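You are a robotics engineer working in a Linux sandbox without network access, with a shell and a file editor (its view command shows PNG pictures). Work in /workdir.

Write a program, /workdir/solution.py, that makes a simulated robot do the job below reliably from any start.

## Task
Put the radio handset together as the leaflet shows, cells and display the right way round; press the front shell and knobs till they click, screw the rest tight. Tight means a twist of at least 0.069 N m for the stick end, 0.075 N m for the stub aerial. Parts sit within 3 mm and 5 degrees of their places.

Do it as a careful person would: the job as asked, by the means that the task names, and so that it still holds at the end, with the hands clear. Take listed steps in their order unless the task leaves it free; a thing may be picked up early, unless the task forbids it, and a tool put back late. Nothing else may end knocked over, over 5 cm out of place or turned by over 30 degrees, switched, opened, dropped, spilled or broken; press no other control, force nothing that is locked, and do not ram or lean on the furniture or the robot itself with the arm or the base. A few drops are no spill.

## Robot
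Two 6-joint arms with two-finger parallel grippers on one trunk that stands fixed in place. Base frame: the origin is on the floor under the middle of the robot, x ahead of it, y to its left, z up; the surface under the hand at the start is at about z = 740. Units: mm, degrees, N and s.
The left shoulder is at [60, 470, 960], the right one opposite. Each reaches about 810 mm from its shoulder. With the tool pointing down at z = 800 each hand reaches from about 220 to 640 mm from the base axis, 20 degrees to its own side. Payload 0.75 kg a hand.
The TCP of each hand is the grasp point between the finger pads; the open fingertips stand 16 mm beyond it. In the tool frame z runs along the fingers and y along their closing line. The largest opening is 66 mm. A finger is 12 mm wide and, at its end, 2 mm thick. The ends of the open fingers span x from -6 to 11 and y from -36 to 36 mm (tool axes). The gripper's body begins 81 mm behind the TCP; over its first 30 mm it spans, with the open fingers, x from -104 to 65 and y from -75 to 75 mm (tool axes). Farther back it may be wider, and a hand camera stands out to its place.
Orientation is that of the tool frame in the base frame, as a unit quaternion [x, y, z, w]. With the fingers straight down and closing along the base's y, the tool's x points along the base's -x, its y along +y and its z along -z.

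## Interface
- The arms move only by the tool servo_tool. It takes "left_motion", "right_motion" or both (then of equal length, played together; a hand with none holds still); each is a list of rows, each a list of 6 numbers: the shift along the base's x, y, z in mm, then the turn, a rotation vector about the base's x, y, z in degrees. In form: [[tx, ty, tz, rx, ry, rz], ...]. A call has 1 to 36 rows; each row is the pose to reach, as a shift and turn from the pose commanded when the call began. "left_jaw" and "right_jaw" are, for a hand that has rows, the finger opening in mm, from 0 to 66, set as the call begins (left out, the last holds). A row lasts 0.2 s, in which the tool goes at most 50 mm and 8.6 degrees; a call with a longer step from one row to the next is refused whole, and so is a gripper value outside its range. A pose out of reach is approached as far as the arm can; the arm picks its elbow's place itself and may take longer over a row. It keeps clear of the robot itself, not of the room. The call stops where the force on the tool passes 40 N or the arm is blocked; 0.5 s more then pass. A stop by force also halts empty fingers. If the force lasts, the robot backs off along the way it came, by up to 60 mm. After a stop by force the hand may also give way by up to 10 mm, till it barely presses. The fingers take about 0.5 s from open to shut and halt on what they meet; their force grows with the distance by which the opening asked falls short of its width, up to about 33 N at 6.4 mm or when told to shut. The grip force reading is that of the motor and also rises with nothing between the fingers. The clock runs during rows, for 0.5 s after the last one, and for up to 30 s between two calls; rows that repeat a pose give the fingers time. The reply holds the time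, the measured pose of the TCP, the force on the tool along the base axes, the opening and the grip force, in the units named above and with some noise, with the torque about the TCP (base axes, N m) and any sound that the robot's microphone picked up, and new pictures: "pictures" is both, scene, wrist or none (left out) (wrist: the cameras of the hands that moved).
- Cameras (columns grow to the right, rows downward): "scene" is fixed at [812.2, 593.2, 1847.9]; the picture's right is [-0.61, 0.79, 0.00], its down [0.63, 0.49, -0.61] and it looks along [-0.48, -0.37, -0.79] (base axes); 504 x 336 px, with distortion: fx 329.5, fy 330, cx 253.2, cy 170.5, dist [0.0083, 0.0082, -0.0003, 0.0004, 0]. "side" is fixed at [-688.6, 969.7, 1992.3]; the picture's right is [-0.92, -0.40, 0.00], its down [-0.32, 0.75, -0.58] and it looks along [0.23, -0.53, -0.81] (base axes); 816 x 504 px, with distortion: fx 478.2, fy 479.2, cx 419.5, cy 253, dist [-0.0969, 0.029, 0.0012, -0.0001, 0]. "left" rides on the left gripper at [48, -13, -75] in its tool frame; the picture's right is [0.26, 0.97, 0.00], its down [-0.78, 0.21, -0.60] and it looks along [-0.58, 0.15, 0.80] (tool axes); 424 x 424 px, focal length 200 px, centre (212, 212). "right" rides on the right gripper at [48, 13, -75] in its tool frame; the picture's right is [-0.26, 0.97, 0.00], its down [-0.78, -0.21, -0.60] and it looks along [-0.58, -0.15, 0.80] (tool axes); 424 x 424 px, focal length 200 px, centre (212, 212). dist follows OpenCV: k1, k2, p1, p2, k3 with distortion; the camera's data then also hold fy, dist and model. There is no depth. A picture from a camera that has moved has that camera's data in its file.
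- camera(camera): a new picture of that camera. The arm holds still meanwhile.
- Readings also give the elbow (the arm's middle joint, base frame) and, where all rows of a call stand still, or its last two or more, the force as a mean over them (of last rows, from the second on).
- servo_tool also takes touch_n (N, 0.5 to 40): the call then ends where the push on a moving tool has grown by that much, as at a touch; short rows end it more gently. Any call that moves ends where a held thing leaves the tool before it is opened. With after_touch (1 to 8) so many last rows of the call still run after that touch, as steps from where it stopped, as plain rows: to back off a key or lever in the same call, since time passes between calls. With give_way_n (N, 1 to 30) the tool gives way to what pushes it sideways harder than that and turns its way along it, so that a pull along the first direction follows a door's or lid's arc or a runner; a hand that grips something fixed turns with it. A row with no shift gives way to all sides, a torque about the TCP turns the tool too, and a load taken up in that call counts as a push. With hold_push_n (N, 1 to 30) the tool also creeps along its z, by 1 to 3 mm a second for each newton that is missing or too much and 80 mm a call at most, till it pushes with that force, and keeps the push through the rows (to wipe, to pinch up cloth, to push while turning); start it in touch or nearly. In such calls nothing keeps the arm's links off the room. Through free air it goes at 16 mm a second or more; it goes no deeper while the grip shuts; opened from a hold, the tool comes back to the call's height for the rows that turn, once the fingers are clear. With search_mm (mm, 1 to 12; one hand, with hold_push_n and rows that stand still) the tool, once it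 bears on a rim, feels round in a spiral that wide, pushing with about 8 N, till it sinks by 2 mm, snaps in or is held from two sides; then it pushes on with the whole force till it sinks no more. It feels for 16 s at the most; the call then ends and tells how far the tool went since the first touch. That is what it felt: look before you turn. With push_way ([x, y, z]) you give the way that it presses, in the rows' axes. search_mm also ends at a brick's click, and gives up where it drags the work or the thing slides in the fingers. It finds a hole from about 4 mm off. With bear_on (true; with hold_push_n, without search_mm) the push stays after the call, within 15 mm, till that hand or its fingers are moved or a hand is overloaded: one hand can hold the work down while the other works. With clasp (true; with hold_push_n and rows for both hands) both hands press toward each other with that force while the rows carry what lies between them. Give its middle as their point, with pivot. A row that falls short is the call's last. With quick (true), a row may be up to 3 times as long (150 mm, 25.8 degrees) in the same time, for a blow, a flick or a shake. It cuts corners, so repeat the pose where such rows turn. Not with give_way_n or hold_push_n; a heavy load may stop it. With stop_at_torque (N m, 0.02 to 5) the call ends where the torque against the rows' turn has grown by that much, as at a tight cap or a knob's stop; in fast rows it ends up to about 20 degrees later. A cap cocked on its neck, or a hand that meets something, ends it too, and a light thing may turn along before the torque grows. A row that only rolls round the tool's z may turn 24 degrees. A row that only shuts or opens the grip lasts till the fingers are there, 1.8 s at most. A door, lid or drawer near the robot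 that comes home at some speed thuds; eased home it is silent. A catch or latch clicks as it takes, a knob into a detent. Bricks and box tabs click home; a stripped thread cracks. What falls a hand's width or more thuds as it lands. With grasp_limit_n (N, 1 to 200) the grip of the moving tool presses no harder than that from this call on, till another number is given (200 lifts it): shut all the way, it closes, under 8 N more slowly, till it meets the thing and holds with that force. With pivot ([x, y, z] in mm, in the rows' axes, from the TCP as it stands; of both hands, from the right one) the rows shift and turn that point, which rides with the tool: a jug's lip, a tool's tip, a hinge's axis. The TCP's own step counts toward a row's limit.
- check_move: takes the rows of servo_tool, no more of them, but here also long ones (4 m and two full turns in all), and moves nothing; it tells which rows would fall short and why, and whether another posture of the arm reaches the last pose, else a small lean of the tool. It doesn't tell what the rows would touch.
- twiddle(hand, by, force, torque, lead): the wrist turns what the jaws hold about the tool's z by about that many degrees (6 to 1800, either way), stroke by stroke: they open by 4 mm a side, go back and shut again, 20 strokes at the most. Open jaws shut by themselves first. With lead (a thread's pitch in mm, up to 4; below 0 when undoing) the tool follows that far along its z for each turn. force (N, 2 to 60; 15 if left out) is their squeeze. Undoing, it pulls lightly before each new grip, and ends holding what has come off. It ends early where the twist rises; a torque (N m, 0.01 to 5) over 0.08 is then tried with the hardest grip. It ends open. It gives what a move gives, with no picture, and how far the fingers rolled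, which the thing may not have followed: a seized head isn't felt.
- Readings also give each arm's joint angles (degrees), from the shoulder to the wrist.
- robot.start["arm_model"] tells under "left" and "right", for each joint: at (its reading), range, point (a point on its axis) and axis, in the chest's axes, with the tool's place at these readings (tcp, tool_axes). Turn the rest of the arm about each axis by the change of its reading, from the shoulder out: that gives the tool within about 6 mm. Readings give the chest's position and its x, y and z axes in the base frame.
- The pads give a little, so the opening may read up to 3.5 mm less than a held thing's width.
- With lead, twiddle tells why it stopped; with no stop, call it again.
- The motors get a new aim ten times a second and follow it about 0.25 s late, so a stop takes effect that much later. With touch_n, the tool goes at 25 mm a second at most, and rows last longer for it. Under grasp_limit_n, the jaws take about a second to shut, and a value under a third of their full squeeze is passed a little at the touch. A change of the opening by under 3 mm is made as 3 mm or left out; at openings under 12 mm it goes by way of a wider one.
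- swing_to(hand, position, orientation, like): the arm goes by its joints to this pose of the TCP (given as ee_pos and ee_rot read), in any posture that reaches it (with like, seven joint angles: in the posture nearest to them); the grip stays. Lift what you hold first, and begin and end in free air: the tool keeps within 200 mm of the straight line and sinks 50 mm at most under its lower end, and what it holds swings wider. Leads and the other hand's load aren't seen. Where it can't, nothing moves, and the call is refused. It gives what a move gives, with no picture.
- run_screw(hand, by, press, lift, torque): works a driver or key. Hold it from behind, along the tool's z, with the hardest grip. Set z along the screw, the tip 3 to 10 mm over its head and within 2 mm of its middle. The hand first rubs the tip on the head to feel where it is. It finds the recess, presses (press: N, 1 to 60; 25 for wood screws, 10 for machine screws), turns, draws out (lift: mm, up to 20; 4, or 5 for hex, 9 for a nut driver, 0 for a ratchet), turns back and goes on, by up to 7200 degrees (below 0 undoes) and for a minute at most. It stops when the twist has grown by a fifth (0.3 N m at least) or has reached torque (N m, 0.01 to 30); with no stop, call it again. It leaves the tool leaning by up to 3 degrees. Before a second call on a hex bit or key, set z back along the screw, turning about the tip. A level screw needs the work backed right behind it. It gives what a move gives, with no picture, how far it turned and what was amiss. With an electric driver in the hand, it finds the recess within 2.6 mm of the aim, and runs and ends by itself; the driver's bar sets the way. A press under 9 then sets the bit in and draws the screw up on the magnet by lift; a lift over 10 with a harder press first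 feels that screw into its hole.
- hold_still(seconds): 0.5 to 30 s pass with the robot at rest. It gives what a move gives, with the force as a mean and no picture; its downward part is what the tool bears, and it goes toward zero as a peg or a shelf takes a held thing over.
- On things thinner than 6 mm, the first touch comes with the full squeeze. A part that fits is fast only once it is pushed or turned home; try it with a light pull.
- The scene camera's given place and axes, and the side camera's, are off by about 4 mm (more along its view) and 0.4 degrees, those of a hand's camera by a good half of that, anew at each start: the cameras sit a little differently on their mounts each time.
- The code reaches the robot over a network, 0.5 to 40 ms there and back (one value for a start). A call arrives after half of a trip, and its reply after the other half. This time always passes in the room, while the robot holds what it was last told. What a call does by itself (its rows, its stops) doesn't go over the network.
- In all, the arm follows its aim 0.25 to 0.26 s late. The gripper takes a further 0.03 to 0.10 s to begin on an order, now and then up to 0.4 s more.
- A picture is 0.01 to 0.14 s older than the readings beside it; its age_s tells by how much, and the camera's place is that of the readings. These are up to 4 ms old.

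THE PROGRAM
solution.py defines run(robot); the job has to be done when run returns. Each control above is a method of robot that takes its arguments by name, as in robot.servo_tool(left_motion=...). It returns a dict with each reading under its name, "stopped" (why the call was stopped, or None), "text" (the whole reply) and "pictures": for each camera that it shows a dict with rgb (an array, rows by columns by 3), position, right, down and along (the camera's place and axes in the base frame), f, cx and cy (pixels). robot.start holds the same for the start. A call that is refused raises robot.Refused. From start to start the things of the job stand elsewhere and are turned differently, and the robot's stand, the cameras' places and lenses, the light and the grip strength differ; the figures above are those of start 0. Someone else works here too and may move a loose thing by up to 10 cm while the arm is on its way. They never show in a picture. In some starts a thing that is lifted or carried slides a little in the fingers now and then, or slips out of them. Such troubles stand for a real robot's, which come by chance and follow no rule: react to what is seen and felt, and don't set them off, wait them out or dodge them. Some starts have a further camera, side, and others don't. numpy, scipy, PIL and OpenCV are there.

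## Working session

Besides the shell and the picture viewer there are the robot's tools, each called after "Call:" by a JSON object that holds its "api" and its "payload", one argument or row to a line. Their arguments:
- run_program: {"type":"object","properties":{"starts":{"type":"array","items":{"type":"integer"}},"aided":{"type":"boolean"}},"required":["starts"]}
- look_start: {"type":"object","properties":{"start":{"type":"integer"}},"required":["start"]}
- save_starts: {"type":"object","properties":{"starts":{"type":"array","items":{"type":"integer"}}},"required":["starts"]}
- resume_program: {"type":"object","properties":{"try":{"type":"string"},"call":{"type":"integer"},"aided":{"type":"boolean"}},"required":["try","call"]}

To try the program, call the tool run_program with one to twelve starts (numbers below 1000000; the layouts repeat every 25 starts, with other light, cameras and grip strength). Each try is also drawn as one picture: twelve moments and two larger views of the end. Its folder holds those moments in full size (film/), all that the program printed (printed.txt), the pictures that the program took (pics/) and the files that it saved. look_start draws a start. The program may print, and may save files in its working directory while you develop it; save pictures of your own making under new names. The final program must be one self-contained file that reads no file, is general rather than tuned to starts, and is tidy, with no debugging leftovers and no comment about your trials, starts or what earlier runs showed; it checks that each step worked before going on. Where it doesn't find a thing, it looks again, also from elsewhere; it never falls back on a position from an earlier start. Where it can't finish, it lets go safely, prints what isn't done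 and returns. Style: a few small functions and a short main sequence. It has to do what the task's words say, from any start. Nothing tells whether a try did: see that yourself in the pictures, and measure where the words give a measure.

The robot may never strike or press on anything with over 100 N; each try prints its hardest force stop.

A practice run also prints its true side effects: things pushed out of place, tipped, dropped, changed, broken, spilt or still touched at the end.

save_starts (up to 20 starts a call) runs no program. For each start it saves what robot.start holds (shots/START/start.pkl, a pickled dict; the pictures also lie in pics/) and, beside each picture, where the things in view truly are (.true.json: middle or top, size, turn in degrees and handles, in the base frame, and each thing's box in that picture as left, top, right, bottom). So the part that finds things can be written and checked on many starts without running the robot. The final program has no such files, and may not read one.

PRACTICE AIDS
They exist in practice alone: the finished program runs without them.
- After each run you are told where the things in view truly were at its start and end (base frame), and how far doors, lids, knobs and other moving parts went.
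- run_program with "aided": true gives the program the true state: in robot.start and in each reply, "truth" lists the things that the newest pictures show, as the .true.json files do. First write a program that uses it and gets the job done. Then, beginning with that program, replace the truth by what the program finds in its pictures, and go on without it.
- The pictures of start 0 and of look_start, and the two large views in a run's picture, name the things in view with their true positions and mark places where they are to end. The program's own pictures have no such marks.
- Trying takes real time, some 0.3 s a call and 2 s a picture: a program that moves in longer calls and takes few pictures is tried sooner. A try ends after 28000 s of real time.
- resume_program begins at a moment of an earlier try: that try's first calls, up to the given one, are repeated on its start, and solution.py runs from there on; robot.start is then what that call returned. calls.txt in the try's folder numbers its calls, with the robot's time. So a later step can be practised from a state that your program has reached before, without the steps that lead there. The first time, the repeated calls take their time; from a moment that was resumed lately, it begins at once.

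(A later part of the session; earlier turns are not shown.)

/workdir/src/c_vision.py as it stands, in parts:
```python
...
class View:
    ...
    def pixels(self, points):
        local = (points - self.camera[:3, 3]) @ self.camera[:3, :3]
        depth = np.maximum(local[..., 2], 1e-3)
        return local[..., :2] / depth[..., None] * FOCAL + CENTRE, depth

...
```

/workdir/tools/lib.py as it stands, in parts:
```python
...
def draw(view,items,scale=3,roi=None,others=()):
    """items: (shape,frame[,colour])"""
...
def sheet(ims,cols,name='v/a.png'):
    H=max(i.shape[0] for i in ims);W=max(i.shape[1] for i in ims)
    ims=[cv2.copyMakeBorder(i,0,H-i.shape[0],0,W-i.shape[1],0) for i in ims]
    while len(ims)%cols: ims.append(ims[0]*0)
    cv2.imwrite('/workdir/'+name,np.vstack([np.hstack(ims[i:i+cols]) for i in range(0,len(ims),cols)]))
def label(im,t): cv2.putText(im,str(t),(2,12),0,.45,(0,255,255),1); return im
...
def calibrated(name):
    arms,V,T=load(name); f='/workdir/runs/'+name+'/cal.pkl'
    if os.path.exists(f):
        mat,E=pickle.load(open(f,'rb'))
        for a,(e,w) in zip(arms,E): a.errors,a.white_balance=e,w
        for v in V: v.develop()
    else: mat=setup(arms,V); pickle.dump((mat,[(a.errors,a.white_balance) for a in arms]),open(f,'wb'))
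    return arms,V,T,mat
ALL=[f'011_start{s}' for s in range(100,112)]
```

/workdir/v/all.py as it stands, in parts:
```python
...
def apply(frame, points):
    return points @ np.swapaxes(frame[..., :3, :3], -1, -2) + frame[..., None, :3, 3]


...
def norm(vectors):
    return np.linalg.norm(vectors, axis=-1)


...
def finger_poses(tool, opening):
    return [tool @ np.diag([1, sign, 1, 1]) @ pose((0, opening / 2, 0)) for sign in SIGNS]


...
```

```bash
cd /workdir && cat src/c_vision.py src/d_calibration.py src/e_arm.py
```

```text
# ---------------------------------------------------------------- pictures

FOCAL, CENTRE, PICTURE = 200.4, 211.5, 424
MAT_COLOUR = np.array([0.84, 1.0, 0.84])


def tones(rgb):
    """Brightness and two colour differences, on a logarithmic scale."""
    logs = np.log(np.asarray(rgb, np.float32) + 20)
    return logs @ np.array([[1 / 3, 1, 0], [1 / 3, -1, 1], [1 / 3, 0, -1]], np.float32)


def likeness(colours, tone):
    """How well each tone fits its colour, from 0 to 1."""
    low, high = COLOUR_RANGES[colours, :, 0], COLOUR_RANGES[colours, :, 1]
    beyond = np.maximum(0, np.maximum(low - tone, tone - high)) / np.float32((0.2, 0.05, 0.05))
    return np.exp(-0.5 * dot(beyond, beyond))


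class View:
    """A hand-camera picture with the arm's state at the time."""

    def __init__(self, arm, rgb):
        self.arm, self.joints, self.opening, self.rgb = arm, arm.joints, arm.opening, rgb
        self.develop()

    def develop(self):
        self.tones = tones(cv2.GaussianBlur(self.rgb.astype(np.float32), (0, 0), 0.7) * self.arm.white_balance)
        self.locate()

    def locate(self):
        self.tool = self.arm.true_pose(self.joints)
        self.camera = self.tool @ self.arm.mount()

    def pixels(self, points):
        local = (points - self.camera[:3, 3]) @ self.camera[:3, :3]
        depth = np.maximum(local[..., 2], 1e-3)
        return local[..., :2] / depth[..., None] * FOCAL + CENTRE, depth

    def sample(self, pixels):
        flat = np.resize(pixels.astype(np.float32), (pixels.size // 2048 + 1, 1024, 2))
        values = cv2.remap(self.tones, flat, None, cv2.INTER_LINEAR, borderMode=cv2.BORDER_REPLICATE)
        return values.reshape(-1, 3)[:pixels.size // 2].reshape(pixels.shape[:-1] + (3,))

    def shows(self, points, others=(), margin=1.0):
        """Whether each point is in the picture, not behind a finger or one of the other (shape, pose)."""
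        pixels, _ = self.pixels(points)
        seen = (abs(pixels - CENTRE) < CENTRE - 4).all(-1)
        for shape, frame, grown in [(FINGER, f, margin) for f in finger_poses(self.tool, self.opening)] + \
                [(shape, frame, -0.25) for shape, frame in others]:
            back = inv(frame)
            seen[seen] = ~shape.hides(apply(back, self.camera[None, :3, 3]), apply(back, points[seen]), grown)
        return seen


def outline(view, shape, frames, others):
    """The edge points that the view should show of the shape in each of the frames."""
    eyes = apply(inv(frames), view.camera[None, :3, 3])
    facing = dot(shape.normals, (eyes - shape.points)[:, :, None]) > 0
    border = facing[..., 0] != facing[..., 1]
    which, index = np.nonzero(border | facing[..., 0] & shape.sharp)
    if len(frames) <= 8:
        free = ~shape.hides(eyes[which, 0], shape.points[index])
        which, index = which[free], index[free]
    world = [dot(frames[which, :3, :3], v[index, None]) for v in (shape.points, shape.tangents, shape.middles)]
    lever, tangent, middle = world
    origin = frames[which, :3, 3]
    seen = view.shows(origin + lever, others)
    return [v[seen] for v in (which, index, border[which, index], origin, lever, tangent, middle)]


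def match(view, shape, frames, reach, others=()):
    """Compares the shape's edges with the picture's, up to reach pixels away.

    For each frame, gives the normal equations of the nudge that lays them on one another, and a score.
    """
    which, index, border, origin, lever, tangent, middle = outline(view, shape, frames, others)
    pixel, depth = view.pixels(origin + lever)
    along = view.pixels(origin + lever + tangent)[0] - pixel
    across = unit(along[:, ::-1] * (1, -1))
    across *= np.sign(dot(across, pixel - view.pixels(origin + middle)[0]) + 1e-9)[:, None]
    offsets = np.arange(-round(reach) - 3, round(reach) + 4)
    profile = view.sample(pixel[:, None] + across[:, None] * offsets[:, None])
    contrast = norm((profile[:, 2:] - profile[:, :-2]) * np.float32((1, 1.5, 1.2)))
    before, peak, after = contrast[:, 1:-3], contrast[:, 2:-2], contrast[:, 3:-1]
    found = offsets[3:-3] + np.clip(0.5 * (after - before) / np.maximum(2 * peak - before - after, 1e-6), -1, 1)
    alike = likeness(shape.colours[index, None], profile)
    inside, outside = np.maximum(alike[:, 1:-5], alike[:, :-6]), np.minimum(alike[:, 5:-1], alike[:, 6:])
    merit = (peak >= np.maximum(before, after)) * peak ** 2 / (peak ** 2 + 0.07 ** 2)
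    apart = 0.6 * ~np.isin(shape.colours[index, None], (ANY, GREY))
    merit *= np.where(border[:, None], inside * (1 - apart * outside), np.maximum(inside, outside))
    merit *= np.exp(-2 * (found / reach) ** 2)
    best = np.arange(len(index)), merit.argmax(1)
    merit, found, length = merit[best], found[best], norm(along)
    normal = np.c_[across * FOCAL, -dot(across, pixel - CENTRE)] / depth[:, None] @ view.camera[:3, :3].T
    rows = np.c_[normal, np.radians(np.cross(lever, normal)), found]
    weighted = rows * np.sqrt(merit * np.minimum(length, 3) / 3)[:, None]
    ends = np.searchsorted(which, np.arange(len(frames) + 1))
    sums = np.array([weighted[a:b].T @ weighted[a:b] for a, b in zip(ends, ends[1:])])
    extent = np.where(border, 1, 0.5) * length
    score = np.stack([np.bincount(which, extent * v, len(frames)) for v in (merit, 1)], -1)
    return sums[:, :6, :6], sums[:, :6, 6], score


def fit(views, shape, frames, slack, reaches, others=()):
    """Refines the frames in all views. slack is how far they may stray: six spreads, or an information matrix."""
    start, prior = frames, np.diag(np.power(slack, -2.0)) if np.ndim(slack) == 1 else slack
    for reach in reaches:
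        information, pull, score = map(sum, zip(*(match(view, shape, frames, reach, others) for view in views)))
        trust = min(1, (2 / reach) ** 2)
        pull = pull * trust + dot(prior, step_between(frames, start)[:, None])
        frames = nudged(frames, np.linalg.solve(information * trust + prior, pull[..., None])[..., 0])
    return frames, score, information


# ---------------------------------------------------------------- calibration

def balance_white(arm, views):
    pixels = np.vstack([view.rgb[::4, ::4].reshape(-1, 3) for view in views if view.arm is arm]).astype(float)
    red, green, blue = pixels.T
    mat = np.median(pixels[(green > 1.04 * red) & (green > blue) & (green > 60)], 0)
    arm.white_balance = np.float32(MAT_COLOUR * mat[1] / mat)


def find_mat(views):
    """Where a rectangle of the mat's size covers the most green."""
    grid = np.dstack(np.meshgrid(np.arange(200, 850, 5), np.arange(-600, 600, 5), MAT_TOP, indexing='ij'))[..., :3]
    votes = np.zeros(grid.shape[:2], np.float32)
    for view in views:
        tone = view.sample(view.pixels(grid)[0])
        votes += view.shows(grid) * (likeness(GREEN_MAT, tone) - likeness(WOOD, tone))
    covered = cv2.boxFilter(np.sign(votes.round()), -1, (128, 58), borderType=cv2.BORDER_CONSTANT)
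    return pose(grid.reshape(-1, 3)[covered.argmax()])


def calibrate(arm, views, mat, reaches):
    """Fits the errors of the arm's joints, camera mount and base so that its views show the bench where it is."""
    spreads = np.r_[1, 0.5, 0.5, 3, 1.5, 3, 2, 2, 2, 0.2, 0.2, 0.2, 10, 10, 1.5, 0.35, 0.35, 0.01]
    wobble = np.diag([0.2] * 3 + [0.04] * 3) ** 2
    for reach in reaches:
        information, pull = np.diag(spreads ** -2.0), -arm.errors / spreads ** 2
        probes = arm.errors + np.eye(len(spreads)) * 0.01
        for view in views:
            cameras = arm.true_pose(view.joints, probes) @ arm.mount(probes)
            slopes = step_between(mat, view.camera @ inv(cameras) @ mat) / 0.01
            seen, wanted, _ = match(view, MAT if reach > 3 else BENCH, mat[None], reach)
            seen, wanted = (v[0] * min(1, (2 / reach) ** 2) for v in (seen, wanted))
            weight = slopes @ inv(np.eye(6) + seen @ wobble)
            information += weight @ seen @ slopes.T
            pull += weight @ wanted
        arm.errors = arm.errors + np.linalg.solve(information, pull)
        for view in views:
            view.locate()


# ---------------------------------------------------------------- arms

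class Arm:
    def __init__(self, robot, name):
        self.robot, self.name, self.side = robot, name, 1 if name == 'right' else -1
        self.errors, self.white_balance = np.zeros(18), np.ones(3, np.float32)
        self.read(robot.start)

    def read(self, reply):
        """Takes over a reply's readings; the tool's position refines the rounded joint angles."""
        joints = np.delete(reply[self.name + '_joint angles'], 2).astype(float)
        slopes = jacobian(self.side, joints)[:3]
        miss = reply[self.name + '_ee_pos'] - forward(self.side, joints)[:3, 3]
        self.joints = joints + slopes.T @ np.linalg.solve(slopes @ slopes.T + 20 * np.eye(3), miss)
        self.opening = reply[self.name + '_gripper_width']
        self.reply = reply

    def base(self, errors):
        return pose(shoulder(self.side) + errors[..., 12:15], errors[..., 15:]) @ pose(-shoulder(self.side))

    def true_pose(self, joints, errors=None):
        errors = self.errors if errors is None else errors
        return self.base(errors) @ forward(self.side, joints + errors[..., :6])

    def mount(self, errors=None):
        return nudged(camera_mount(self.side), (self.errors if errors is None else errors)[..., 6:12])
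```

```bash
cd /workdir && cat tools/lib.py tools/dev.py tools/show.py tools/fingerfit.py; cat solution.py
```

```text
import os; os.environ['OPENBLAS_NUM_THREADS']='1'
import glob,pickle,sys,time
exec(compile(''.join(open(f).read() for f in sorted(glob.glob('/workdir/src/*.py'))),'/workdir/v/all.py','exec'))
open('/workdir/v/all.py','w').write(''.join(open(f).read() for f in sorted(glob.glob('/workdir/src/*.py'))))
np.set_printoptions(linewidth=220,suppress=True,precision=2)
def draw(view,items,scale=3,roi=None,others=()):
    """items: (shape,frame[,colour])"""
    im=view.rgb[...,::-1]; x0,y0,x1,y1=roi if roi is not None else (0,0,424,424)
    M=np.array([[scale,0,(-x0+.5)*scale-.5],[0,scale,(-y0+.5)*scale-.5]])
    im=cv2.warpAffine(np.ascontiguousarray(im),M,(int((x1-x0)*scale),int((y1-y0)*scale)),flags=cv2.INTER_CUBIC)
    for it in items:
        which,index,border,origin,lever,tangent,middle=outline(view,it[0],it[1][None],others) if it[0] is not FINGER else fo(view,it[1])
        for u in view.pixels(origin+lever)[0]@M[:,:2].T+M[:,2]:
            if abs(u).max()<1e4: cv2.circle(im,tuple((u*16).astype(int)),10,it[2] if len(it)>2 else (255,255,0),-1,cv2.LINE_AA,4)
    return im
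def fo(view,f):
    p=apply(f,FINGER.points); return 0,0,0,p,p*0,0,0
def roi_of(view,p,r):
    u,d=view.pixels(np.array(p,float)); return (u[0]-r,u[1]-r,u[0]+r,u[1]+r)
def sheet(ims,cols,name='v/a.png'):
    H=max(i.shape[0] for i in ims);W=max(i.shape[1] for i in ims)
    ims=[cv2.copyMakeBorder(i,0,H-i.shape[0],0,W-i.shape[1],0) for i in ims]
    while len(ims)%cols: ims.append(ims[0]*0)
    cv2.imwrite('/workdir/'+name,np.vstack([np.hstack(ims[i:i+cols]) for i in range(0,len(ims),cols)]))
def label(im,t): cv2.putText(im,str(t),(2,12),0,.45,(0,255,255),1); return im
class Stub:
    def __init__(s,start): s.start=start
def load(path,tags=None):
    L=pickle.load(open('/workdir/runs/'+path+'/log.pkl','rb')); T=None
    if isinstance(L,tuple): L,T=L
    first=[r for r in L if 'left_ee_pos' in r][0]
    arms=[Arm(Stub(first),h) for h in('right','left')]; V=[]
    for i,r in enumerate(L):
        if r.get('pictures') and 'hand' in r and 'left_ee_pos' in r and r['hand'] in r['pictures']:
            a=arms[r['hand']=='left']; a.read(r); v=View(a,r['pictures'][r['hand']]['rgb']); v.tag=r.get('tag',''); v.i=i; v.truth=r.get('truth'); V.append(v)
    if T is None:
        T=[]
        for r in L:
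            for t in r.get('truth') or []:
                if 'centre' in t and not any(u['name']==t['name'] and norm(np.subtract(u['centre'],t['centre']))<5 for u in T): T.append(t)
    return arms,V,T
def setup(arms,V):
    S=[v for v in V if v.tag=='survey']
    for a in arms: balance_white(a,S)
    for v in S: v.develop()
    mat=find_mat(S); mat=pose((np.round((mat[0,3]-10)/50)*50+10,np.round((mat[1,3]-30)/50)*50+30,754))
    for a in arms:
        calibrate(a,[v for v in S if v.arm is a],mat,(70,50,35,24,16,10,6,4,3,2,2,2))
        if len(V)>len(S): calibrate(a,[v for v in V if v.arm is a and v.tag in('survey','back') and not v.develop()],mat,(3,2,2,2))
    for v in V: v.develop()
    return mat
def section(B,frame,axis,span,us,zs,s=12,shape=None,gain=1,gamma=.8):
    """edges running along axis (0:x,1:y) over span; picture of (other axis, z)"""
    U=np.arange(*us,2/s); Zs=np.arange(zs[1],zs[0],-2/s); acc=0;ws=0
    G=np.dstack(np.meshgrid(U,Zs))
    for v in B:
        t=cv2.GaussianBlur(tones(v.rgb),(0,0),.4); gx=cv2.Sobel(t,-1,1,0)/8; gy=cv2.Sobel(t,-1,0,1)/8; a=0;m=0;ls=np.linspace(*span,7)
        for l in ls:
            P=np.zeros(G.shape[:2]+(3,)); P[...,axis]=l; P[...,1-axis]=G[...,0]; P[...,2]=G[...,1]
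            Pw=apply(frame,P.reshape(-1,3)).reshape(P.shape); u,d=v.pixels(Pw); n=unit(v.pixels(Pw+frame[:3,axis])[0]-u)[...,::-1]*(1,-1); u=u.astype(np.float32)
            a=a+(cv2.remap(gx,u,None,1)*n[...,:1]+cv2.remap(gy,u,None,1)*n[...,1:])/7
            m=m+cv2.resize(v.shows(Pw[::10,::10],margin=2).astype(np.float32),P.shape[1::-1])/7
        w=(m>.99)*np.minimum(1,100/d)**3; acc=acc+np.tanh(norm(a)*6)*w; ws=ws+w
    e=acc/(ws+.3); im=(np.clip(e/np.percentile(e,99.8)*gain,0,1)**1.6*255).astype(np.uint8); im=cv2.applyColorMap(cv2.resize(im,None,fx=2,fy=2),cv2.COLORMAP_INFERNO)
    for u in range(int(np.ceil(us[0]/5)*5),int(us[1]),5): x=int((u-us[0])*s); cv2.line(im,(x,0),(x,6),(255,255,0)); cv2.putText(im,str(u),(x-8,18),0,.38,(255,255,0),1)
    for z in range(int(np.ceil(zs[0]/5)*5),int(zs[1]),5): y=int((zs[1]-z)*s); cv2.putText(im,str(z),(0,y+4),0,.38,(255,255,0),1); im[y,::6]=(255,255,0)
    return im
def cal23():
    arms,V,T=load('012_start23'); mat,E=pickle.load(open('/workdir/v/cal23.pkl','rb'))
    for a,e in zip(arms,E): a.errors=e; balance_white(a,[v for v in V if v.tag=='survey'])
    for v in V: v.develop()
    return arms,V,T,mat

def calibrated(name):
    arms,V,T=load(name); f='/workdir/runs/'+name+'/cal.pkl'
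    if os.path.exists(f):
        mat,E=pickle.load(open(f,'rb'))
        for a,(e,w) in zip(arms,E): a.errors,a.white_balance=e,w
        for v in V: v.develop()
    else: mat=setup(arms,V); pickle.dump((mat,[(a.errors,a.white_balance) for a in arms]),open(f,'wb'))
    return arms,V,T,mat
ALL=[f'011_start{s}' for s in range(100,112)]
import numpy as np, os, sys, time, pickle
from scipy.spatial.transform import Rotation as Rot
DOWN=np.diag([-1.,1,-1])
def rv(v): return Rot.from_rotvec(np.asarray(v,float),degrees=True).as_matrix()
def Rz(a): return rv([0,0,a])
def Ry(a): return rv([0,a,0])
def Rx(a): return rv([a,0,0])
SH={'left':np.array([60.,470,960]),'right':np.array([60.,-470,960])}
SG={'left':-1,'right':1}
L1,L2,L3,OFF=305.9,300.,199.8,11.31
def fk(h,q):
    s=SG[h]; q1,q2,_,q4,q5,q6,q7=q
    A=Rz(s*q1); e=SH[h]+A@Ry(q2+OFF)@[0,0,L1]; B=A@Ry(q2+q4); w=e+B@[0,0,L2]
    R=B@Rz(s*q5)@Ry(q6)@Rz(s*q7)
    return w+R@[0,0,L3],R
def ik(h,p,R):
    s=SG[h]; w=np.asarray(p)-R[:,2]*L3-SH[h]; d=np.linalg.norm(w)
    if d>604: return None
    az=np.degrees(np.arctan2(w[1],w[0])); pol=np.degrees(np.arccos(w[2]/d))
    a=np.degrees(np.arccos((L1**2+d*d-L2**2)/(2*L1*d))); b=np.degrees(np.arccos((L2**2+d*d-L1**2)/(2*L2*d)))
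    q2=pol-a-OFF; q4=pol+b-q2
    M=(Rz(az)@Ry(q2+q4)).T@R
    q5,q6,q7=Rot.from_matrix(M).as_euler('ZYZ',degrees=True)
    return np.array([s*az,q2,0,q4,s*q5,q6,s*q7])
def tool(az,tilt,roll=0):
    """fingers lean by tilt towards azimuth az; roll 0: camera underneath"""
    return Rz(az)@Ry(-tilt)@DOWN@Rz(roll)
def azim(h,p): return np.degrees(np.arctan2(p[1]-SH[h][1],p[0]-SH[h][0]))
class B:
    def __init__(s,robot): s.r=robot; s.last=robot.start; s.log=[]
    def pose(s,h): return np.array(s.last[h+'_ee_pos']),Rot.from_quat(s.last[h+'_ee_rot']).as_matrix()
    def go(s,h,p,R,pic=None,jaw=None,v=30,w=7,**k):
        q=ik(h,p,R)
        if q is None: print('NO IK',h,p); return
        p0,R0=s.pose(h); d=np.array(p)-p0; wv=Rot.from_matrix(R@R0.T).as_rotvec(degrees=True)
        n=int(max(1,np.ceil(np.linalg.norm(d)/v),np.ceil(np.linalg.norm(wv)/w)))
        rows=[[*map(float,d*(i+1)/n),*map(float,wv*(i+1)/n)] for i in range(n)]
        rows+=[rows[-1]]
        if pic: k['pictures']=pic
        if jaw is not None: k[h+'_jaw']=jaw
        s.last=s.r.servo_tool(**{h+'_motion':rows},**k)
        s.rep(h,p,R)
    def rep(s,h,p,R):
        p1,R1=s.pose(h)
        print(len(s.log)+1,h,np.round(p),'err',(p1-p).round(1),Rot.from_matrix(R1@R.T).as_rotvec(degrees=True).round(1),s.last[h+'_contact_force'],s.last[h+'_gripper_width'],s.last['stopped'])
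        s.log.append(s.last)
    def swing(s,h,p,R,pic=False):
        q=ik(h,p,R)
        if q is None: print('NO IK',h,p); return
        s.last=s.r.swing_to(hand=h,position=list(map(float,p)),orientation=list(map(float,Rot.from_matrix(R).as_quat())),like=list(map(float,q)))
        s.rep(h,p,R)
    def save(s): pickle.dump(s.log,open('log.pkl','wb'))
class C(B):
    """tracks the commanded pose"""
    def __init__(s,robot):
        B.__init__(s,robot); s.cmd={h:s.pose(h) for h in SH}
    def go(s,h,p,R,pic=None,jaw=None,v=30,w=7,still=1,quiet=False,**k):
        q=ik(h,p,R)
        if q is None: print('NO IK',h,p); return
        p0,R0=s.cmd[h]; d=np.array(p)-p0; wv=Rot.from_matrix(R@R0.T).as_rotvec(degrees=True)
        n=int(max(1,np.ceil(np.linalg.norm(d)/v),np.ceil(np.linalg.norm(wv)/w)))
        rows=[[*map(float,d*(i+1)/n),*map(float,wv*(i+1)/n)] for i in range(n)]
        rows+=[rows[-1]]*still
        if pic: k['pictures']=pic
        if jaw is not None: k[h+'_jaw']=jaw
        s.last=s.r.servo_tool(**{h+'_motion':rows},**k)
        s.cmd[h]=(np.array(p,float),R); s.last['cmd']=(h,np.array(p,float),R)
        if quiet: s.log.append(s.last)
        else: s.rep(h,p,R)
    def swing(s,h,p,R):
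        B.swing(s,h,p,R); s.cmd[h]=(np.array(p,float),R); s.last['cmd']=(h,np.array(p,float),R)
def look_pose(h,target,dist,az,tilt,roll,row=110):
    """tool pose that puts target at the picture's given row"""
    R=tool(az,tilt,roll); s=SG[h]
    along=np.array([-.58,-.15*s,.8]); down=np.array([-.78,-.21*s,-.6]); ray=along+down*(row-212)/200; ray/=np.linalg.norm(ray)
    return np.array(target)-R@(np.array([48,13*s,-75])+ray*dist),R
J6=[0,1,3,4,5,6]
def ikc(h,p,R,near=None):
    s=SG[h]; w=np.asarray(p)-R[:,2]*L3-SH[h]; d=min(np.linalg.norm(w),605.8)
    az=np.degrees(np.arctan2(w[1],w[0])); pol=np.degrees(np.arccos(w[2]/np.linalg.norm(w)))
    a=np.degrees(np.arccos((L1**2+d*d-L2**2)/(2*L1*d))); b=np.degrees(np.arccos((L2**2+d*d-L1**2)/(2*L2*d)))
    q2=pol-a-OFF; q4=pol+b-q2
    q5,q6,q7=Rot.from_matrix((Rz(az)@Ry(q2+q4)).T@R).as_euler('ZYZ',degrees=True)
    return np.array([s*az,q2,0,q4,s*q5,q6,s*q7])
class A:
    def __init__(s,robot,h,off,log):
        s.r=robot; s.h=h; s.off=np.insert(np.array(off,float),2,0); s.log=log; s.last=robot.start; s.qc=s.q()
        s.lo=np.array([-.2,.15,0,-.1,-.1,-.4,-.2]); s.hi=np.array([.2,2.3,0,.8,.1,.2,.2])
    def q(s): return ikc(s.h,s.last[s.h+'_ee_pos'],Rot.from_quat(s.last[s.h+'_ee_rot']).as_matrix())
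    def pose(s): return fk(s.h,s.q()+s.off)
    def rec(s,r,tag=''):
        s.last=r; r['qc']=s.qc.copy(); r['hand']=s.h; r['tag']=tag; s.log.append(r); return r
    def swing(s,p,R):
        q=ikc(s.h,p,R)-s.off; p,R=fk(s.h,q); s.qc=q
        s.rec(s.r.swing_to(hand=s.h,position=p.tolist(),orientation=Rot.from_matrix(R).as_quat().tolist(),like=q.tolist()),'swing')
    def cmd(s,qc,v=25,still=0,jaw=None,tag='',**k):
        p0,R0=fk(s.h,s.qc); p,R=fk(s.h,qc); d=p-p0; w=Rot.from_matrix(R@R0.T).as_rotvec(degrees=True)
        n=int(max(1,np.ceil(np.linalg.norm(d)/v),np.ceil(np.linalg.norm(w)/7)))
        rows=[(np.r_[d,w]*(i+1)/n).tolist() for i in range(n)]; rows+=rows[-1:]*still
        if jaw is not None: k[s.h+'_jaw']=jaw
        s.qc=qc.copy(); r=s.rec(s.r.servo_tool(**{s.h+'_motion':rows},**k),tag)
        if r['stopped'] and 'now the measured' in r['stopped']: s.qc=s.q()
        return r
    def go(s,p,R,n=1,tol=.4,verbose=False,**k):
        qt=ikc(s.h,p,R)-s.off
        for i in range(n):
            q0=s.q(); e=qt-q0
            if i and np.linalg.norm(s.pose()[0]-p)<tol: break
            qc=np.where(abs(e)<[.02,.02,1,.03,.06,.06,.1],s.qc,qt-np.where(e>0,s.lo,s.hi))
            s.cmd(qc,**k); q1=s.q(); g=q1-qc
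            if verbose: print('  ',i,(s.pose()[0]-p).round(2),(q1-qt)[J6].round(2),'lo',s.lo[J6].round(2),'hi',s.hi[J6].round(2))
    def jaw(s,w,**k): return s.cmd(s.qc,jaw=w,still=3,**k)
    def pic(s,tag=''): return s.rec(s.r.camera(camera=s.h),tag)
    def st(s,t=''): print(t,s.pose()[0].round(1),'F',s.last[s.h+'_contact_force'],'T',s.last[s.h+'_wrist_torque'],'w',s.last[s.h+'_gripper_width'],s.last[s.h+'_gripper_force'],'e',(s.q()-s.qc)[J6].round(2),s.last['stopped'],s.last.get('sound',''))
L1,L2,L3,OFF=305.84,300.05,199.8,11.23
def okq(q): return q is not None and -100<q[1]<68 and q[3]>22 and abs(q[4])<170 and -100<q[5]<122 and abs(q[6])<171
import sys,pickle,cv2,numpy as np
# show.py run tag cols scale [crop]
L=pickle.load(open(sys.argv[1]+'/log.pkl','rb')); L=L[0] if isinstance(L,tuple) else L
tags=sys.argv[2].split(','); cols=int(sys.argv[3]); s=float(sys.argv[4]); ims=[]
for i,r in enumerate(L):
    if any(t in r['tag'] for t in tags) and r.get('pictures'):
        im=r['pictures'][r['hand']]['rgb'][...,::-1]
        if len(sys.argv)>5: x0,y0,x1,y1=map(int,sys.argv[5:9]); im=im[y0:y1,x0:x1]
        im=cv2.resize(im,None,fx=s,fy=s,interpolation=cv2.INTER_CUBIC if s>1 else cv2.INTER_AREA); cv2.putText(im,str(i),(2,12),0,.45,(0,255,255),1); ims.append(im)
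while len(ims)%cols: ims.append(ims[0]*0)
cv2.imwrite('v/a.png',np.vstack([np.hstack(ims[i:i+cols]) for i in range(0,len(ims),cols)]))
from lib import *
VS=[]
for n in ALL+['012_start23']:
    arms,V,T,mat=calibrated(n)
    VS+=[v for v in V if v.tag=='finger'] if '012' in n else [V[0],V[10]]
    if '012' in n: G=[v for v in V if v.tag=='gripper']; A23=arms
for v in VS: v.shows=lambda p,o=(),margin=1,v=v:(abs(v.pixels(p)[0]-CENTRE)<207).all(-1)
p=dict(zt=16,xa=-2.5,xb=9.5,y0=0,tt=1.5,z2=-45,xa2=-24,xb2=27,z1=-30,W=22)
def build(p):
    f=(p['z1']-p['zt'])/(p['z2']-p['zt']); lv=[((p['xa'],p['xb']),(p['y0'],p['tt']),p['zt']),((p['xa']+(p['xa2']-p['xa'])*f,p['xb']+(p['xb2']-p['xb'])*f),(p['y0'],p['W']),p['z1']),((p['xa2'],p['xb2']),(p['y0'],p['W']),p['z2'])]
    return Shape([(BLACK,np.array([(x,y,z) for xs,ys,z in lv for x in xs for y in ys]))],1.5)
def score(reach):
    sh=build(p); sh.sharp[:]=False; r=sum(match(v,sh,np.array(finger_poses(v.tool,v.opening)),reach)[2].sum(0) for v in VS); return r[0]/r[1]
for reach,sts in((12,(2,)),(8,(1.5,.7)),(5,(1,.4)),(3,(.5,.2)),(3,(.3,.1))):
    best=score(reach)
    for rep in range(2):
      for k in p:
        for st in sts:
            for sg in(1,-1):
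                moved=False
                for _ in range(6):
                    p[k]+=sg*st; s=score(reach) if p['tt']>p['y0']+.1 and k!='z2' else 0
                    if s>best+1e-4: best=s; moved=True
                    else: p[k]-=sg*st; break
                if moved: break
    print(reach,'%.3f'%best,{k:round(x,2) for k,x in p.items()},flush=True)
sh=build(p)
sheet([label(draw(v,[(sh,f) for f in finger_poses(v.tool,v.opening)],2,(70,120,350,340)),v.opening) for v in VS[0:3]+VS[24:30]],3)
import sys; sys.path.insert(0,'/workdir/tools')
from dev import *
import lib
SURVEY=[(400,-400,930,0,0,0),(350,-340,960,90,10,100),(480,-370,940,-60,30,140),(550,-260,940,-90,30,160),(600,-360,920,-60,30,150),(510,-70,940,60,30,160),(500,-80,940,-60,30,150),(470,-90,920,0,10,20),(580,-130,940,0,30,-150),(380,-400,920,-60,20,-150)]
def run(robot):
    log=[dict(robot.start,tag='start')]; arms={h:A(robot,h,[0]*6,log) for h in SH}; VA=[lib.Arm(robot,h) for h in('right','left')]; V=[]
    def park(h): arms[h].swing([300,-SG[h]*470,1000],DOWN)
    park('left')
    for h,va in zip(('right','left'),VA):
        a=arms[h]; s=SG[h]
        for x,y,z,daz,tilt,roll in SURVEY:
            p=np.array([x,y*s,z]); a.swing(p,tool(azim(h,p)+daz*s,tilt,roll*s)); r=a.cmd(a.qc,pictures='wrist',tag='survey')
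            va.read(r); V.append(lib.View(va,r['pictures'][h]['rgb'])); V[-1].tag='survey'
        park(h)
    mat=lib.setup(VA,V)[:3,3]
    for h,va in zip(('right','left'),VA): arms[h].off=np.insert(va.errors[:6],2,0)
    things=[]
    for r in log:
        for t in r.get('truth') or []:
            if 'centre' in t and 'shirt' not in t['name'] and not any(np.linalg.norm(np.subtract(u['centre'],t['centre']))<5 for u in things): things.append(t)
    rng=np.random.default_rng(0)
    def look(h,c,tag,dist,tilt,roll,row,az=40):
        a=arms[h]
        for k in range(3000):
            p,R=look_pose(h,c,rng.uniform(*dist)+k*.02,azim(h,c)+rng.uniform(-az,az),rng.uniform(*tilt),roll+rng.uniform(-15,15),rng.uniform(*row))
            body=[p+R@[x,y,-81] for x in(-30,65) for y in(-75,0,75)]+[p+R@[x,y,z] for x in(-104,-60) for y in(-25,25) for z in(-95,-130)]+[p+R@[0,y,z] for y in(-40,40) for z in(16,-20,-50)]
            if okq(ik(h,p,R)) and all(b[2]>max([775]+[u['foot_top_z'][1]+20 for u in things if np.hypot(*(b-u['centre'])[:2])<25+max(u['size'][:2])/2]) for b in body) and max(b[0] for b in body)<mat[0]+170 and okq(ik(h,p+[0,0,80],R)):
                a.swing(p+[0,0,80],R); a.go(p,R,still=2,pictures='wrist',tag=tag); a.go(p+[0,0,80],R); return
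        print('no look',tag)
    h='right'
    for dx,dy in [(-45,-50),(-45,50),(0,0),(10,-60),(50,-50),(50,50),(70,0)]:
        for roll in (-160,-80,0,80): look(h,mat+[dx,dy,10],'back',(95,120),(0,35),roll,(90,190))
    for t in things:
        if 'shell' in t['name']: continue
        if t['centre'][1]<0: look(h,np.array(t['centre']),'side '+t['name'],(100,130),(15,40),0,(230,300))
    for w in (66,50,40,30,22,14,8,0):
        arms[h].swing([350,-560,900],DOWN) if w==66 else 0
        arms[h].jaw(w,pictures='wrist',tag='finger')
    arms[h].jaw(66); park(h); h='left'
    for t in things:
        if 'front' in t['name']:
            for roll in (-160,-80,0,80,0,0): look(h,np.array(t['centre'])+rng.uniform(-30,30,3)*[1,1,0],'front',(120,160),(0,40),roll,(120,260))
    for w in (66,50,40,30,22,14,8,0):
        arms[h].swing([400,520,880],DOWN) if w==66 else 0
        arms[h].jaw(w,pictures='wrist',tag='finger')
    arms[h].jaw(66)
    a=arms['right']; b=arms['left']; c=np.array([380,0,960.])
    b.swing([300,300,1020],DOWN); a.swing(c,tool(60,0,0)); a.jaw(30)
    p,R=look_pose('left',c+[0,0,30],150,-50,75,170,130); b.swing(p+[-30,40,0],R); b.go(p,R,n=2)
    for roll in (0,45,90,135,170,-45,-90,-135):
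        a.go(c,tool(60,0,roll if roll!=-45 else 60)); a.go(c,tool(60,0,roll)); b.cmd(b.qc,pictures='wrist',tag='gripper')
    pickle.dump(log,open('log.pkl','wb'))
```

```bash
cd /workdir && ls runs runs/012_start23 && cat > tools/t5.py <<'EOF'
from lib import *
arms,V,T,mat=calibrated('012_start23')
F=[v for v in V if v.tag=='finger']
print([v.opening for v in F])
ims=[label(draw(v,[],1.5),v.opening) for v in [F[0],F[3],F[7],F[8],F[12],F[15]]]
sheet(ims,3)
for t in T: print({k:t[k] for k in t if k in('name','centre','size','yaw','tilt')})
EOF
cd tools && python t5.py
```

```text
runs:
003_start2
004_start0
005_start0
006_start2
007_start2
008_start23
009_start2
010_start2
011_start100
011_start101
011_start102
011_start103
011_start104
011_start105
011_start106
011_start107
011_start108
011_start109
011_start110
011_start111
012_start23

runs/012_start23:
cal.pkl
calls.txt
film
film.png
log.pkl
pics
printed.txt
solution.py
[65.9, 50.0, 40.0, 30.0, 21.8, 14.1, 8.1, 0.0, 65.9, 50.0, 40.0, 30.0, 21.8, 14.1, 8.1, 0.0]
{'name': 'handset cell', 'centre': [387.0, 339.0, 749.0], 'size': [65.0, 18.0, 18.0], 'yaw': -5.0, 'tilt': 90}
{'name': 'handset cell', 'centre': [303.0, 200.0, 761.0], 'size': [65.0, 18.0, 18.0], 'yaw': 178.0, 'tilt': 23}
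{'name': 'radio module', 'centre': [455.0, -301.0, 763.0], 'size': [32.0, 24.0, 19.0], 'yaw': -89.0, 'tilt': 0}
{'name': 'display unit', 'centre': [495.0, -175.0, 767.0], 'size': [40.0, 28.0, 27.0], 'yaw': 90.0, 'tilt': 0}
{'name': 'toggle switch', 'centre': [341.0, -381.0, 764.0], 'size': [14.0, 14.0, 47.0], 'yaw': 28.0, 'tilt': 0}
{'name': 'toggle switch', 'centre': [389.0, -260.0, 778.0], 'size': [14.0, 14.0, 47.0], 'yaw': -177.0, 'tilt': 0}
{'name': 'toggle switch', 'centre': [438.0, -140.0, 778.0], 'size': [14.0, 14.0, 47.0], 'yaw': -126.0, 'tilt': 0}
{'name': 'toggle switch', 'centre': [525.0, -400.0, 764.0], 'size': [14.0, 14.0, 47.0], 'yaw': -80.0, 'tilt': 0}
{'name': 'potentiometer', 'centre': [400.0, -377.0, 760.0], 'size': [14.0, 14.0, 39.0], 'yaw': 105.0, 'tilt': 0}
{'name': 'stick gimbal', 'centre': [579.0, -304.0, 779.0], 'size': [50.0, 50.0, 49.0], 'yaw': -74.0, 'tilt': 0}
{'name': 'potentiometer', 'centre': [404.0, -142.0, 774.0], 'size': [14.0, 14.0, 39.0], 'yaw': 94.0, 'tilt': 0}
{'name': 'stick gimbal', 'centre': [634.0, -144.0, 772.0], 'size': [50.0, 50.0, 49.0], 'yaw': 84.0, 'tilt': 18}
{'name': 'trim knob', 'centre': [360.0, -259.0, 761.0], 'size': [16.0, 16.0, 14.0], 'yaw': -90.0, 'tilt': 0}
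{'name': 'stick end', 'centre': [400.0, 200.0, 761.0], 'size': [14.0, 14.0, 18.0], 'yaw': 36.0, 'tilt': 90}
{'name': 'trim knob', 'centre': [360.0, -306.0, 761.0], 'size': [16.0, 16.0, 14.0], 'yaw': -90.0, 'tilt': 0}
{'name': 'stick end', 'centre': [512.0, -274.0, 761.0], 'size': [14.0, 14.0, 18.0], 'yaw': -53.0, 'tilt': 90}
{'name': 'handset front shell', 'centre': [522.0, 268.0, 773.0], 'size': [180.0, 140.0, 38.0], 'yaw': 102.0, 'tilt': 0}
{'name': 'stub aerial', 'centre': [495.0, -310.0, 794.0], 'size': [15.0, 15.0, 81.0], 'yaw': -90.0, 'tilt': 0}
{'name': 'handset back shell', 'centre': [472.0, -20.0, 771.0], 'size': [180.0, 165.0, 35.0], 'yaw': -90.0, 'tilt': 0}
{'name': 'handset kit board', 'centre': [460.0, -20.0, 751.0], 'size': [650.0, 300.0, 22.0], 'yaw': -90.0, 'tilt': 0}
{'name': 'orange crew t-shirt', 'centre': [448.0, -600.0, 770.0]}
{'name': 'video lead', 'centre': [387.0, 630.0, 743.0]}
```

View /workdir/v/a.png

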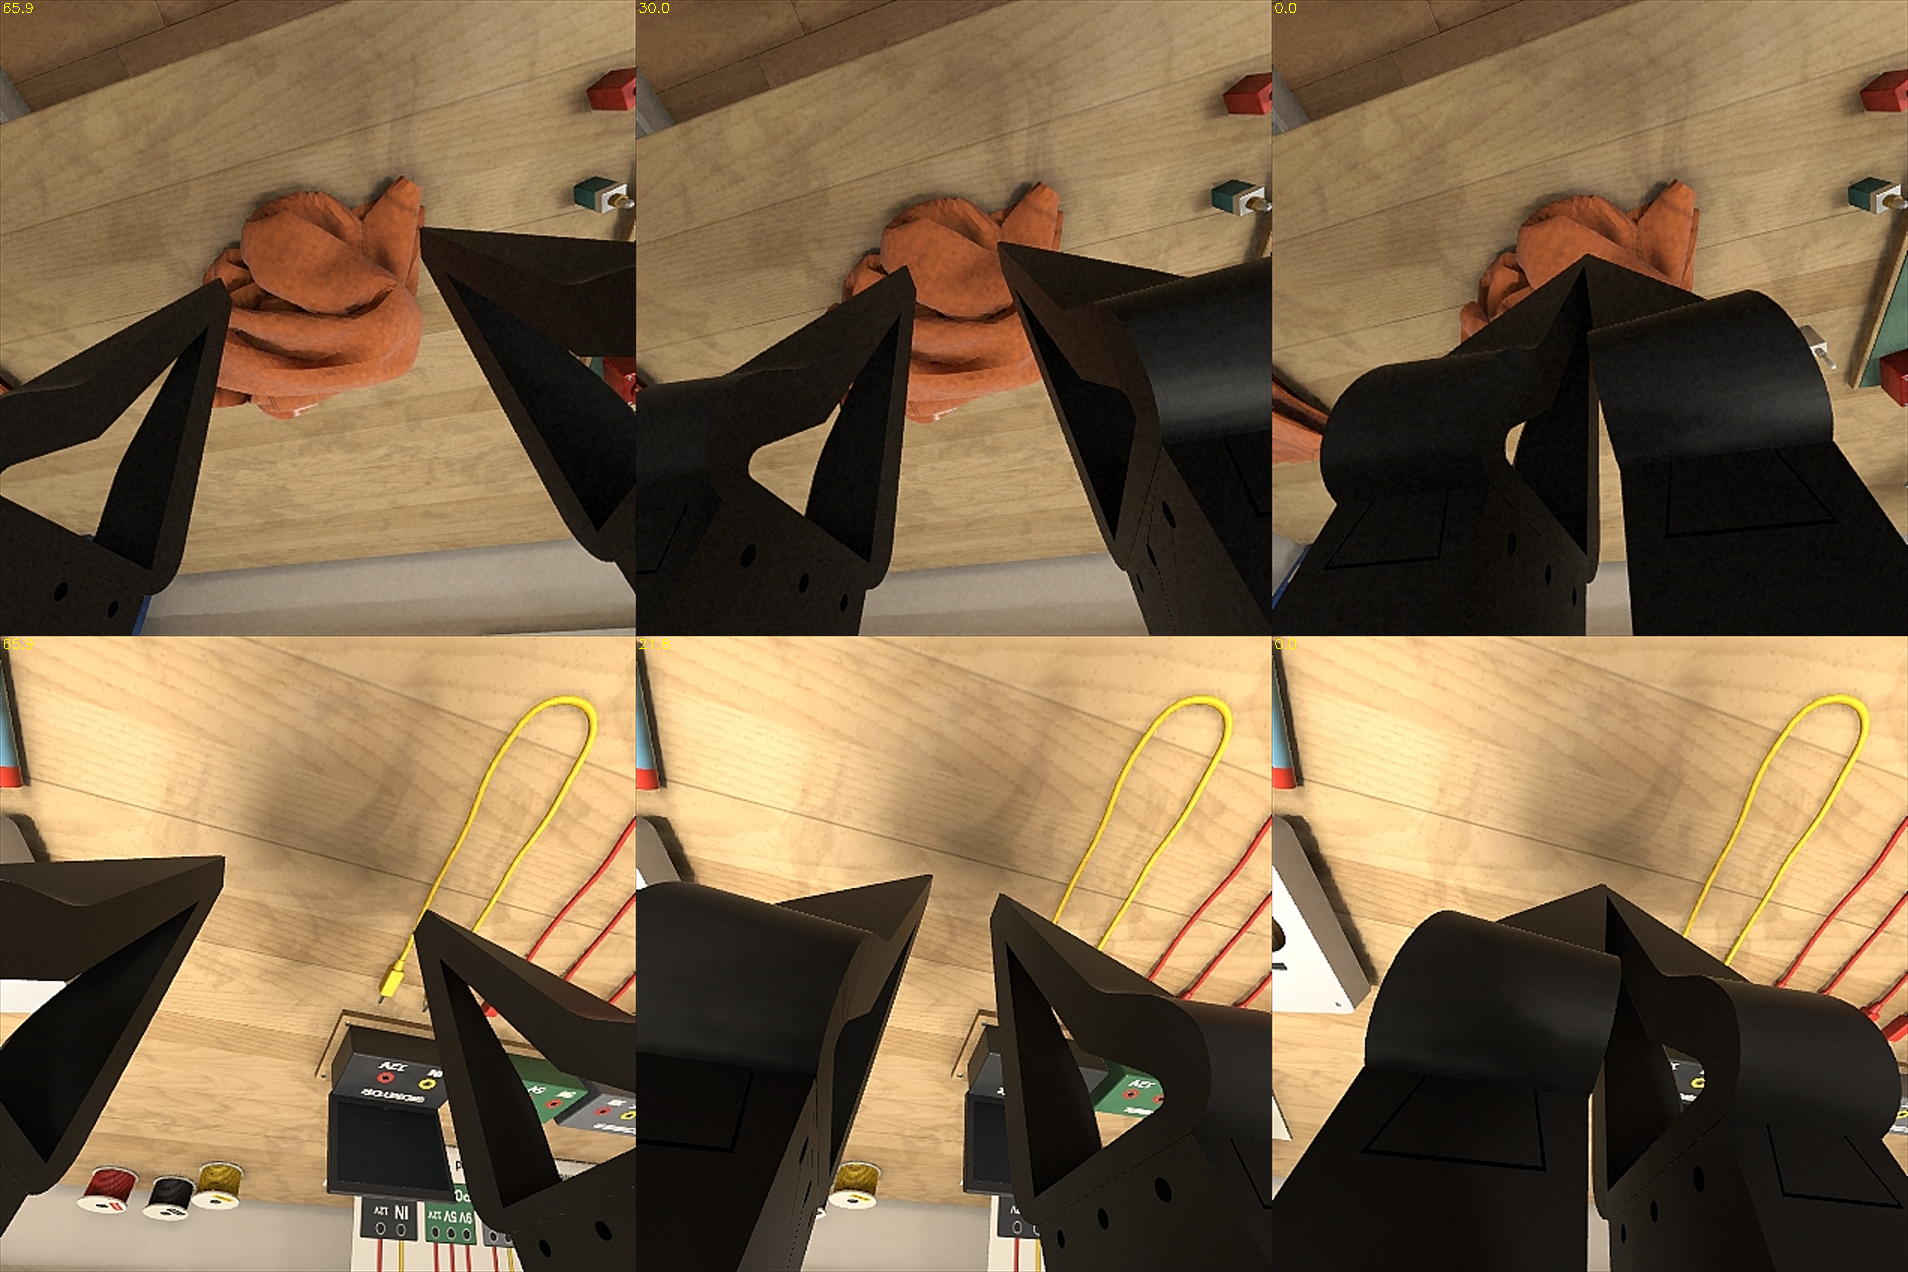

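```bash
cd /workdir/tools && cat > fingerfit.py <<'EOF'
from lib import *
from scipy.optimize import least_squares
arms,V,T,mat=calibrated('012_start23')
VS=[v for v in V if v.tag=='finger' and v.opening>10]
for n in ALL[:6]:
    arms,V,T,mat=calibrated(n); VS+=[V[0],V[10]]
# silhouettes: points on the outer contour of the dark region, near the tips
from scipy.ndimage import binary_fill_holes
for v in VS:
    g=cv2.resize(v.rgb[...,0].astype(np.float32),None,fx=4,fy=4,interpolation=cv2.INTER_CUBIC)
    hi=cv2.dilate(g,np.ones((17,17)));lo=cv2.erode(g,np.ones((17,17)))
    m=np.where(hi-lo>50,g<(hi+lo)/2,g<75).astype(np.uint8); m[-1]=1; m[4*300:,0]=1; m[4*300:,-1]=1
    n,l=cv2.connectedComponents(m); m=(l==l[-1,0]).astype(np.uint8)
    c=max(cv2.findContours(m,cv2.RETR_EXTERNAL,cv2.CHAIN_APPROX_NONE)[0],key=len)[::6,0].astype(float)
    v.c=(c+.5)/4-.5
names='zt xa xb y0 tt xa2 xb2 y2 W'.split(); p0=np.array([16,-2.5,9.5,0,1.5,-15,20,0,20.]); Z2=-25
def verts(p):
    zt,xa,xb,y0,tt,xa2,xb2,y2,W=p
    return np.array([(x,y,z) for xs,ys,z in [((xa,xb),(y0,tt),zt),((xa2,xb2),(y2,W),Z2)] for x in xs for y in ys])
def res(p,show=False):
    out=[]
    for v,S in zip(VS,sel):
        for f,c in zip(finger_poses(v.tool,v.opening),S):
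            u=v.pixels(apply(f,verts(p)))[0]; E=ConvexHull(u).equations
            out.append((c@E[:,:2].T+E[:,2]).max(1))
    return np.concatenate(out)+.125
p=p0
for it in range(3):
    sel=[]
    for v in VS:
        fs=finger_poses(v.tool,v.opening); tips=[v.pixels(apply(f,np.array([[5,0,16.]])))[0][0] for f in fs]; S=[]
        for f,t in zip(fs,tips):
            u=v.pixels(apply(f,verts(p)))[0]; E=ConvexHull(u).equations; d=(v.c@E[:,:2].T+E[:,2]).max(1)
            S.append(v.c[(norm(v.c-t)<55)&(abs(d)<[10,3,2][it])])
        sel.append(S)
    r=least_squares(lambda p:np.r_[res(p),(p-p0)/5],p,loss='cauchy',f_scale=.5,diff_step=None,x_scale=1); p=r.x
    print(dict(zip(names,p.round(2).tolist())),np.median(abs(res(p))))
k=0
for v,S in zip(VS,sel):
    n=sum(map(len,S)); e=res(p)[k:k+n];k+=n; print(v.arm.name[0],v.opening,np.median(e).round(2),np.median(abs(e)).round(2),end='; ')
ims=[]
for v in VS[0:12:2]:
    im=draw(v,[],2,(60,120,360,340))
    for f in finger_poses(v.tool,v.opening):
        u=v.pixels(apply(f,verts(p)))[0]; u=(u-(60,120)+.5)*2-.5; cv2.polylines(im,[u[ConvexHull(u).vertices].round().astype(np.int32)],True,(255,255,0),1)
    ims.append(im)
sheet(ims,3)
EOF
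python fingerfit.py
```

```text
{'zt': 15.83, 'xa': -1.59, 'xb': 8.28, 'y0': -0.04, 'tt': 1.75, 'xa2': -15.92, 'xb2': 16.46, 'y2': 3.84, 'W': 19.62} 0.44975690682677794
{'zt': 15.8, 'xa': -1.57, 'xb': 8.26, 'y0': -0.04, 'tt': 1.8, 'xa2': -15.95, 'xb2': 16.4, 'y2': 3.86, 'W': 19.69} 0.3207349254163887
{'zt': 15.79, 'xa': -1.57, 'xb': 8.26, 'y0': -0.04, 'tt': 1.8, 'xa2': -15.96, 'xb2': 16.37, 'y2': 3.87, 'W': 19.76} 0.3085077771327889
r 65.9 -0.0 0.18; r 50.0 0.02 0.16; r 40.0 0.04 0.15; r 30.0 0.03 0.16; r 21.8 -0.04 0.21; r 14.1 0.01 0.2; l 65.9 0.1 0.28; l 50.0 0.04 0.28; l 40.0 0.03 0.32; l 30.0 -0.11 0.31; l 21.8 -0.21 0.25; l 14.1 -0.21 0.37; r 66.0 0.03 0.41; l 66.0 0.2 0.43; r 66.1 0.42 0.54; l 66.1 -0.12 0.14; r 66.0 -0.13 0.42; l 66.0 0.35 0.63; r 66.0 0.24 0.62; l 66.0 0.35 0.5; r 65.9 0.2 0.49; l 65.9 0.25 0.3; r 65.9 -0.23 0.35; l 65.9 -0.11 0.2; 
```

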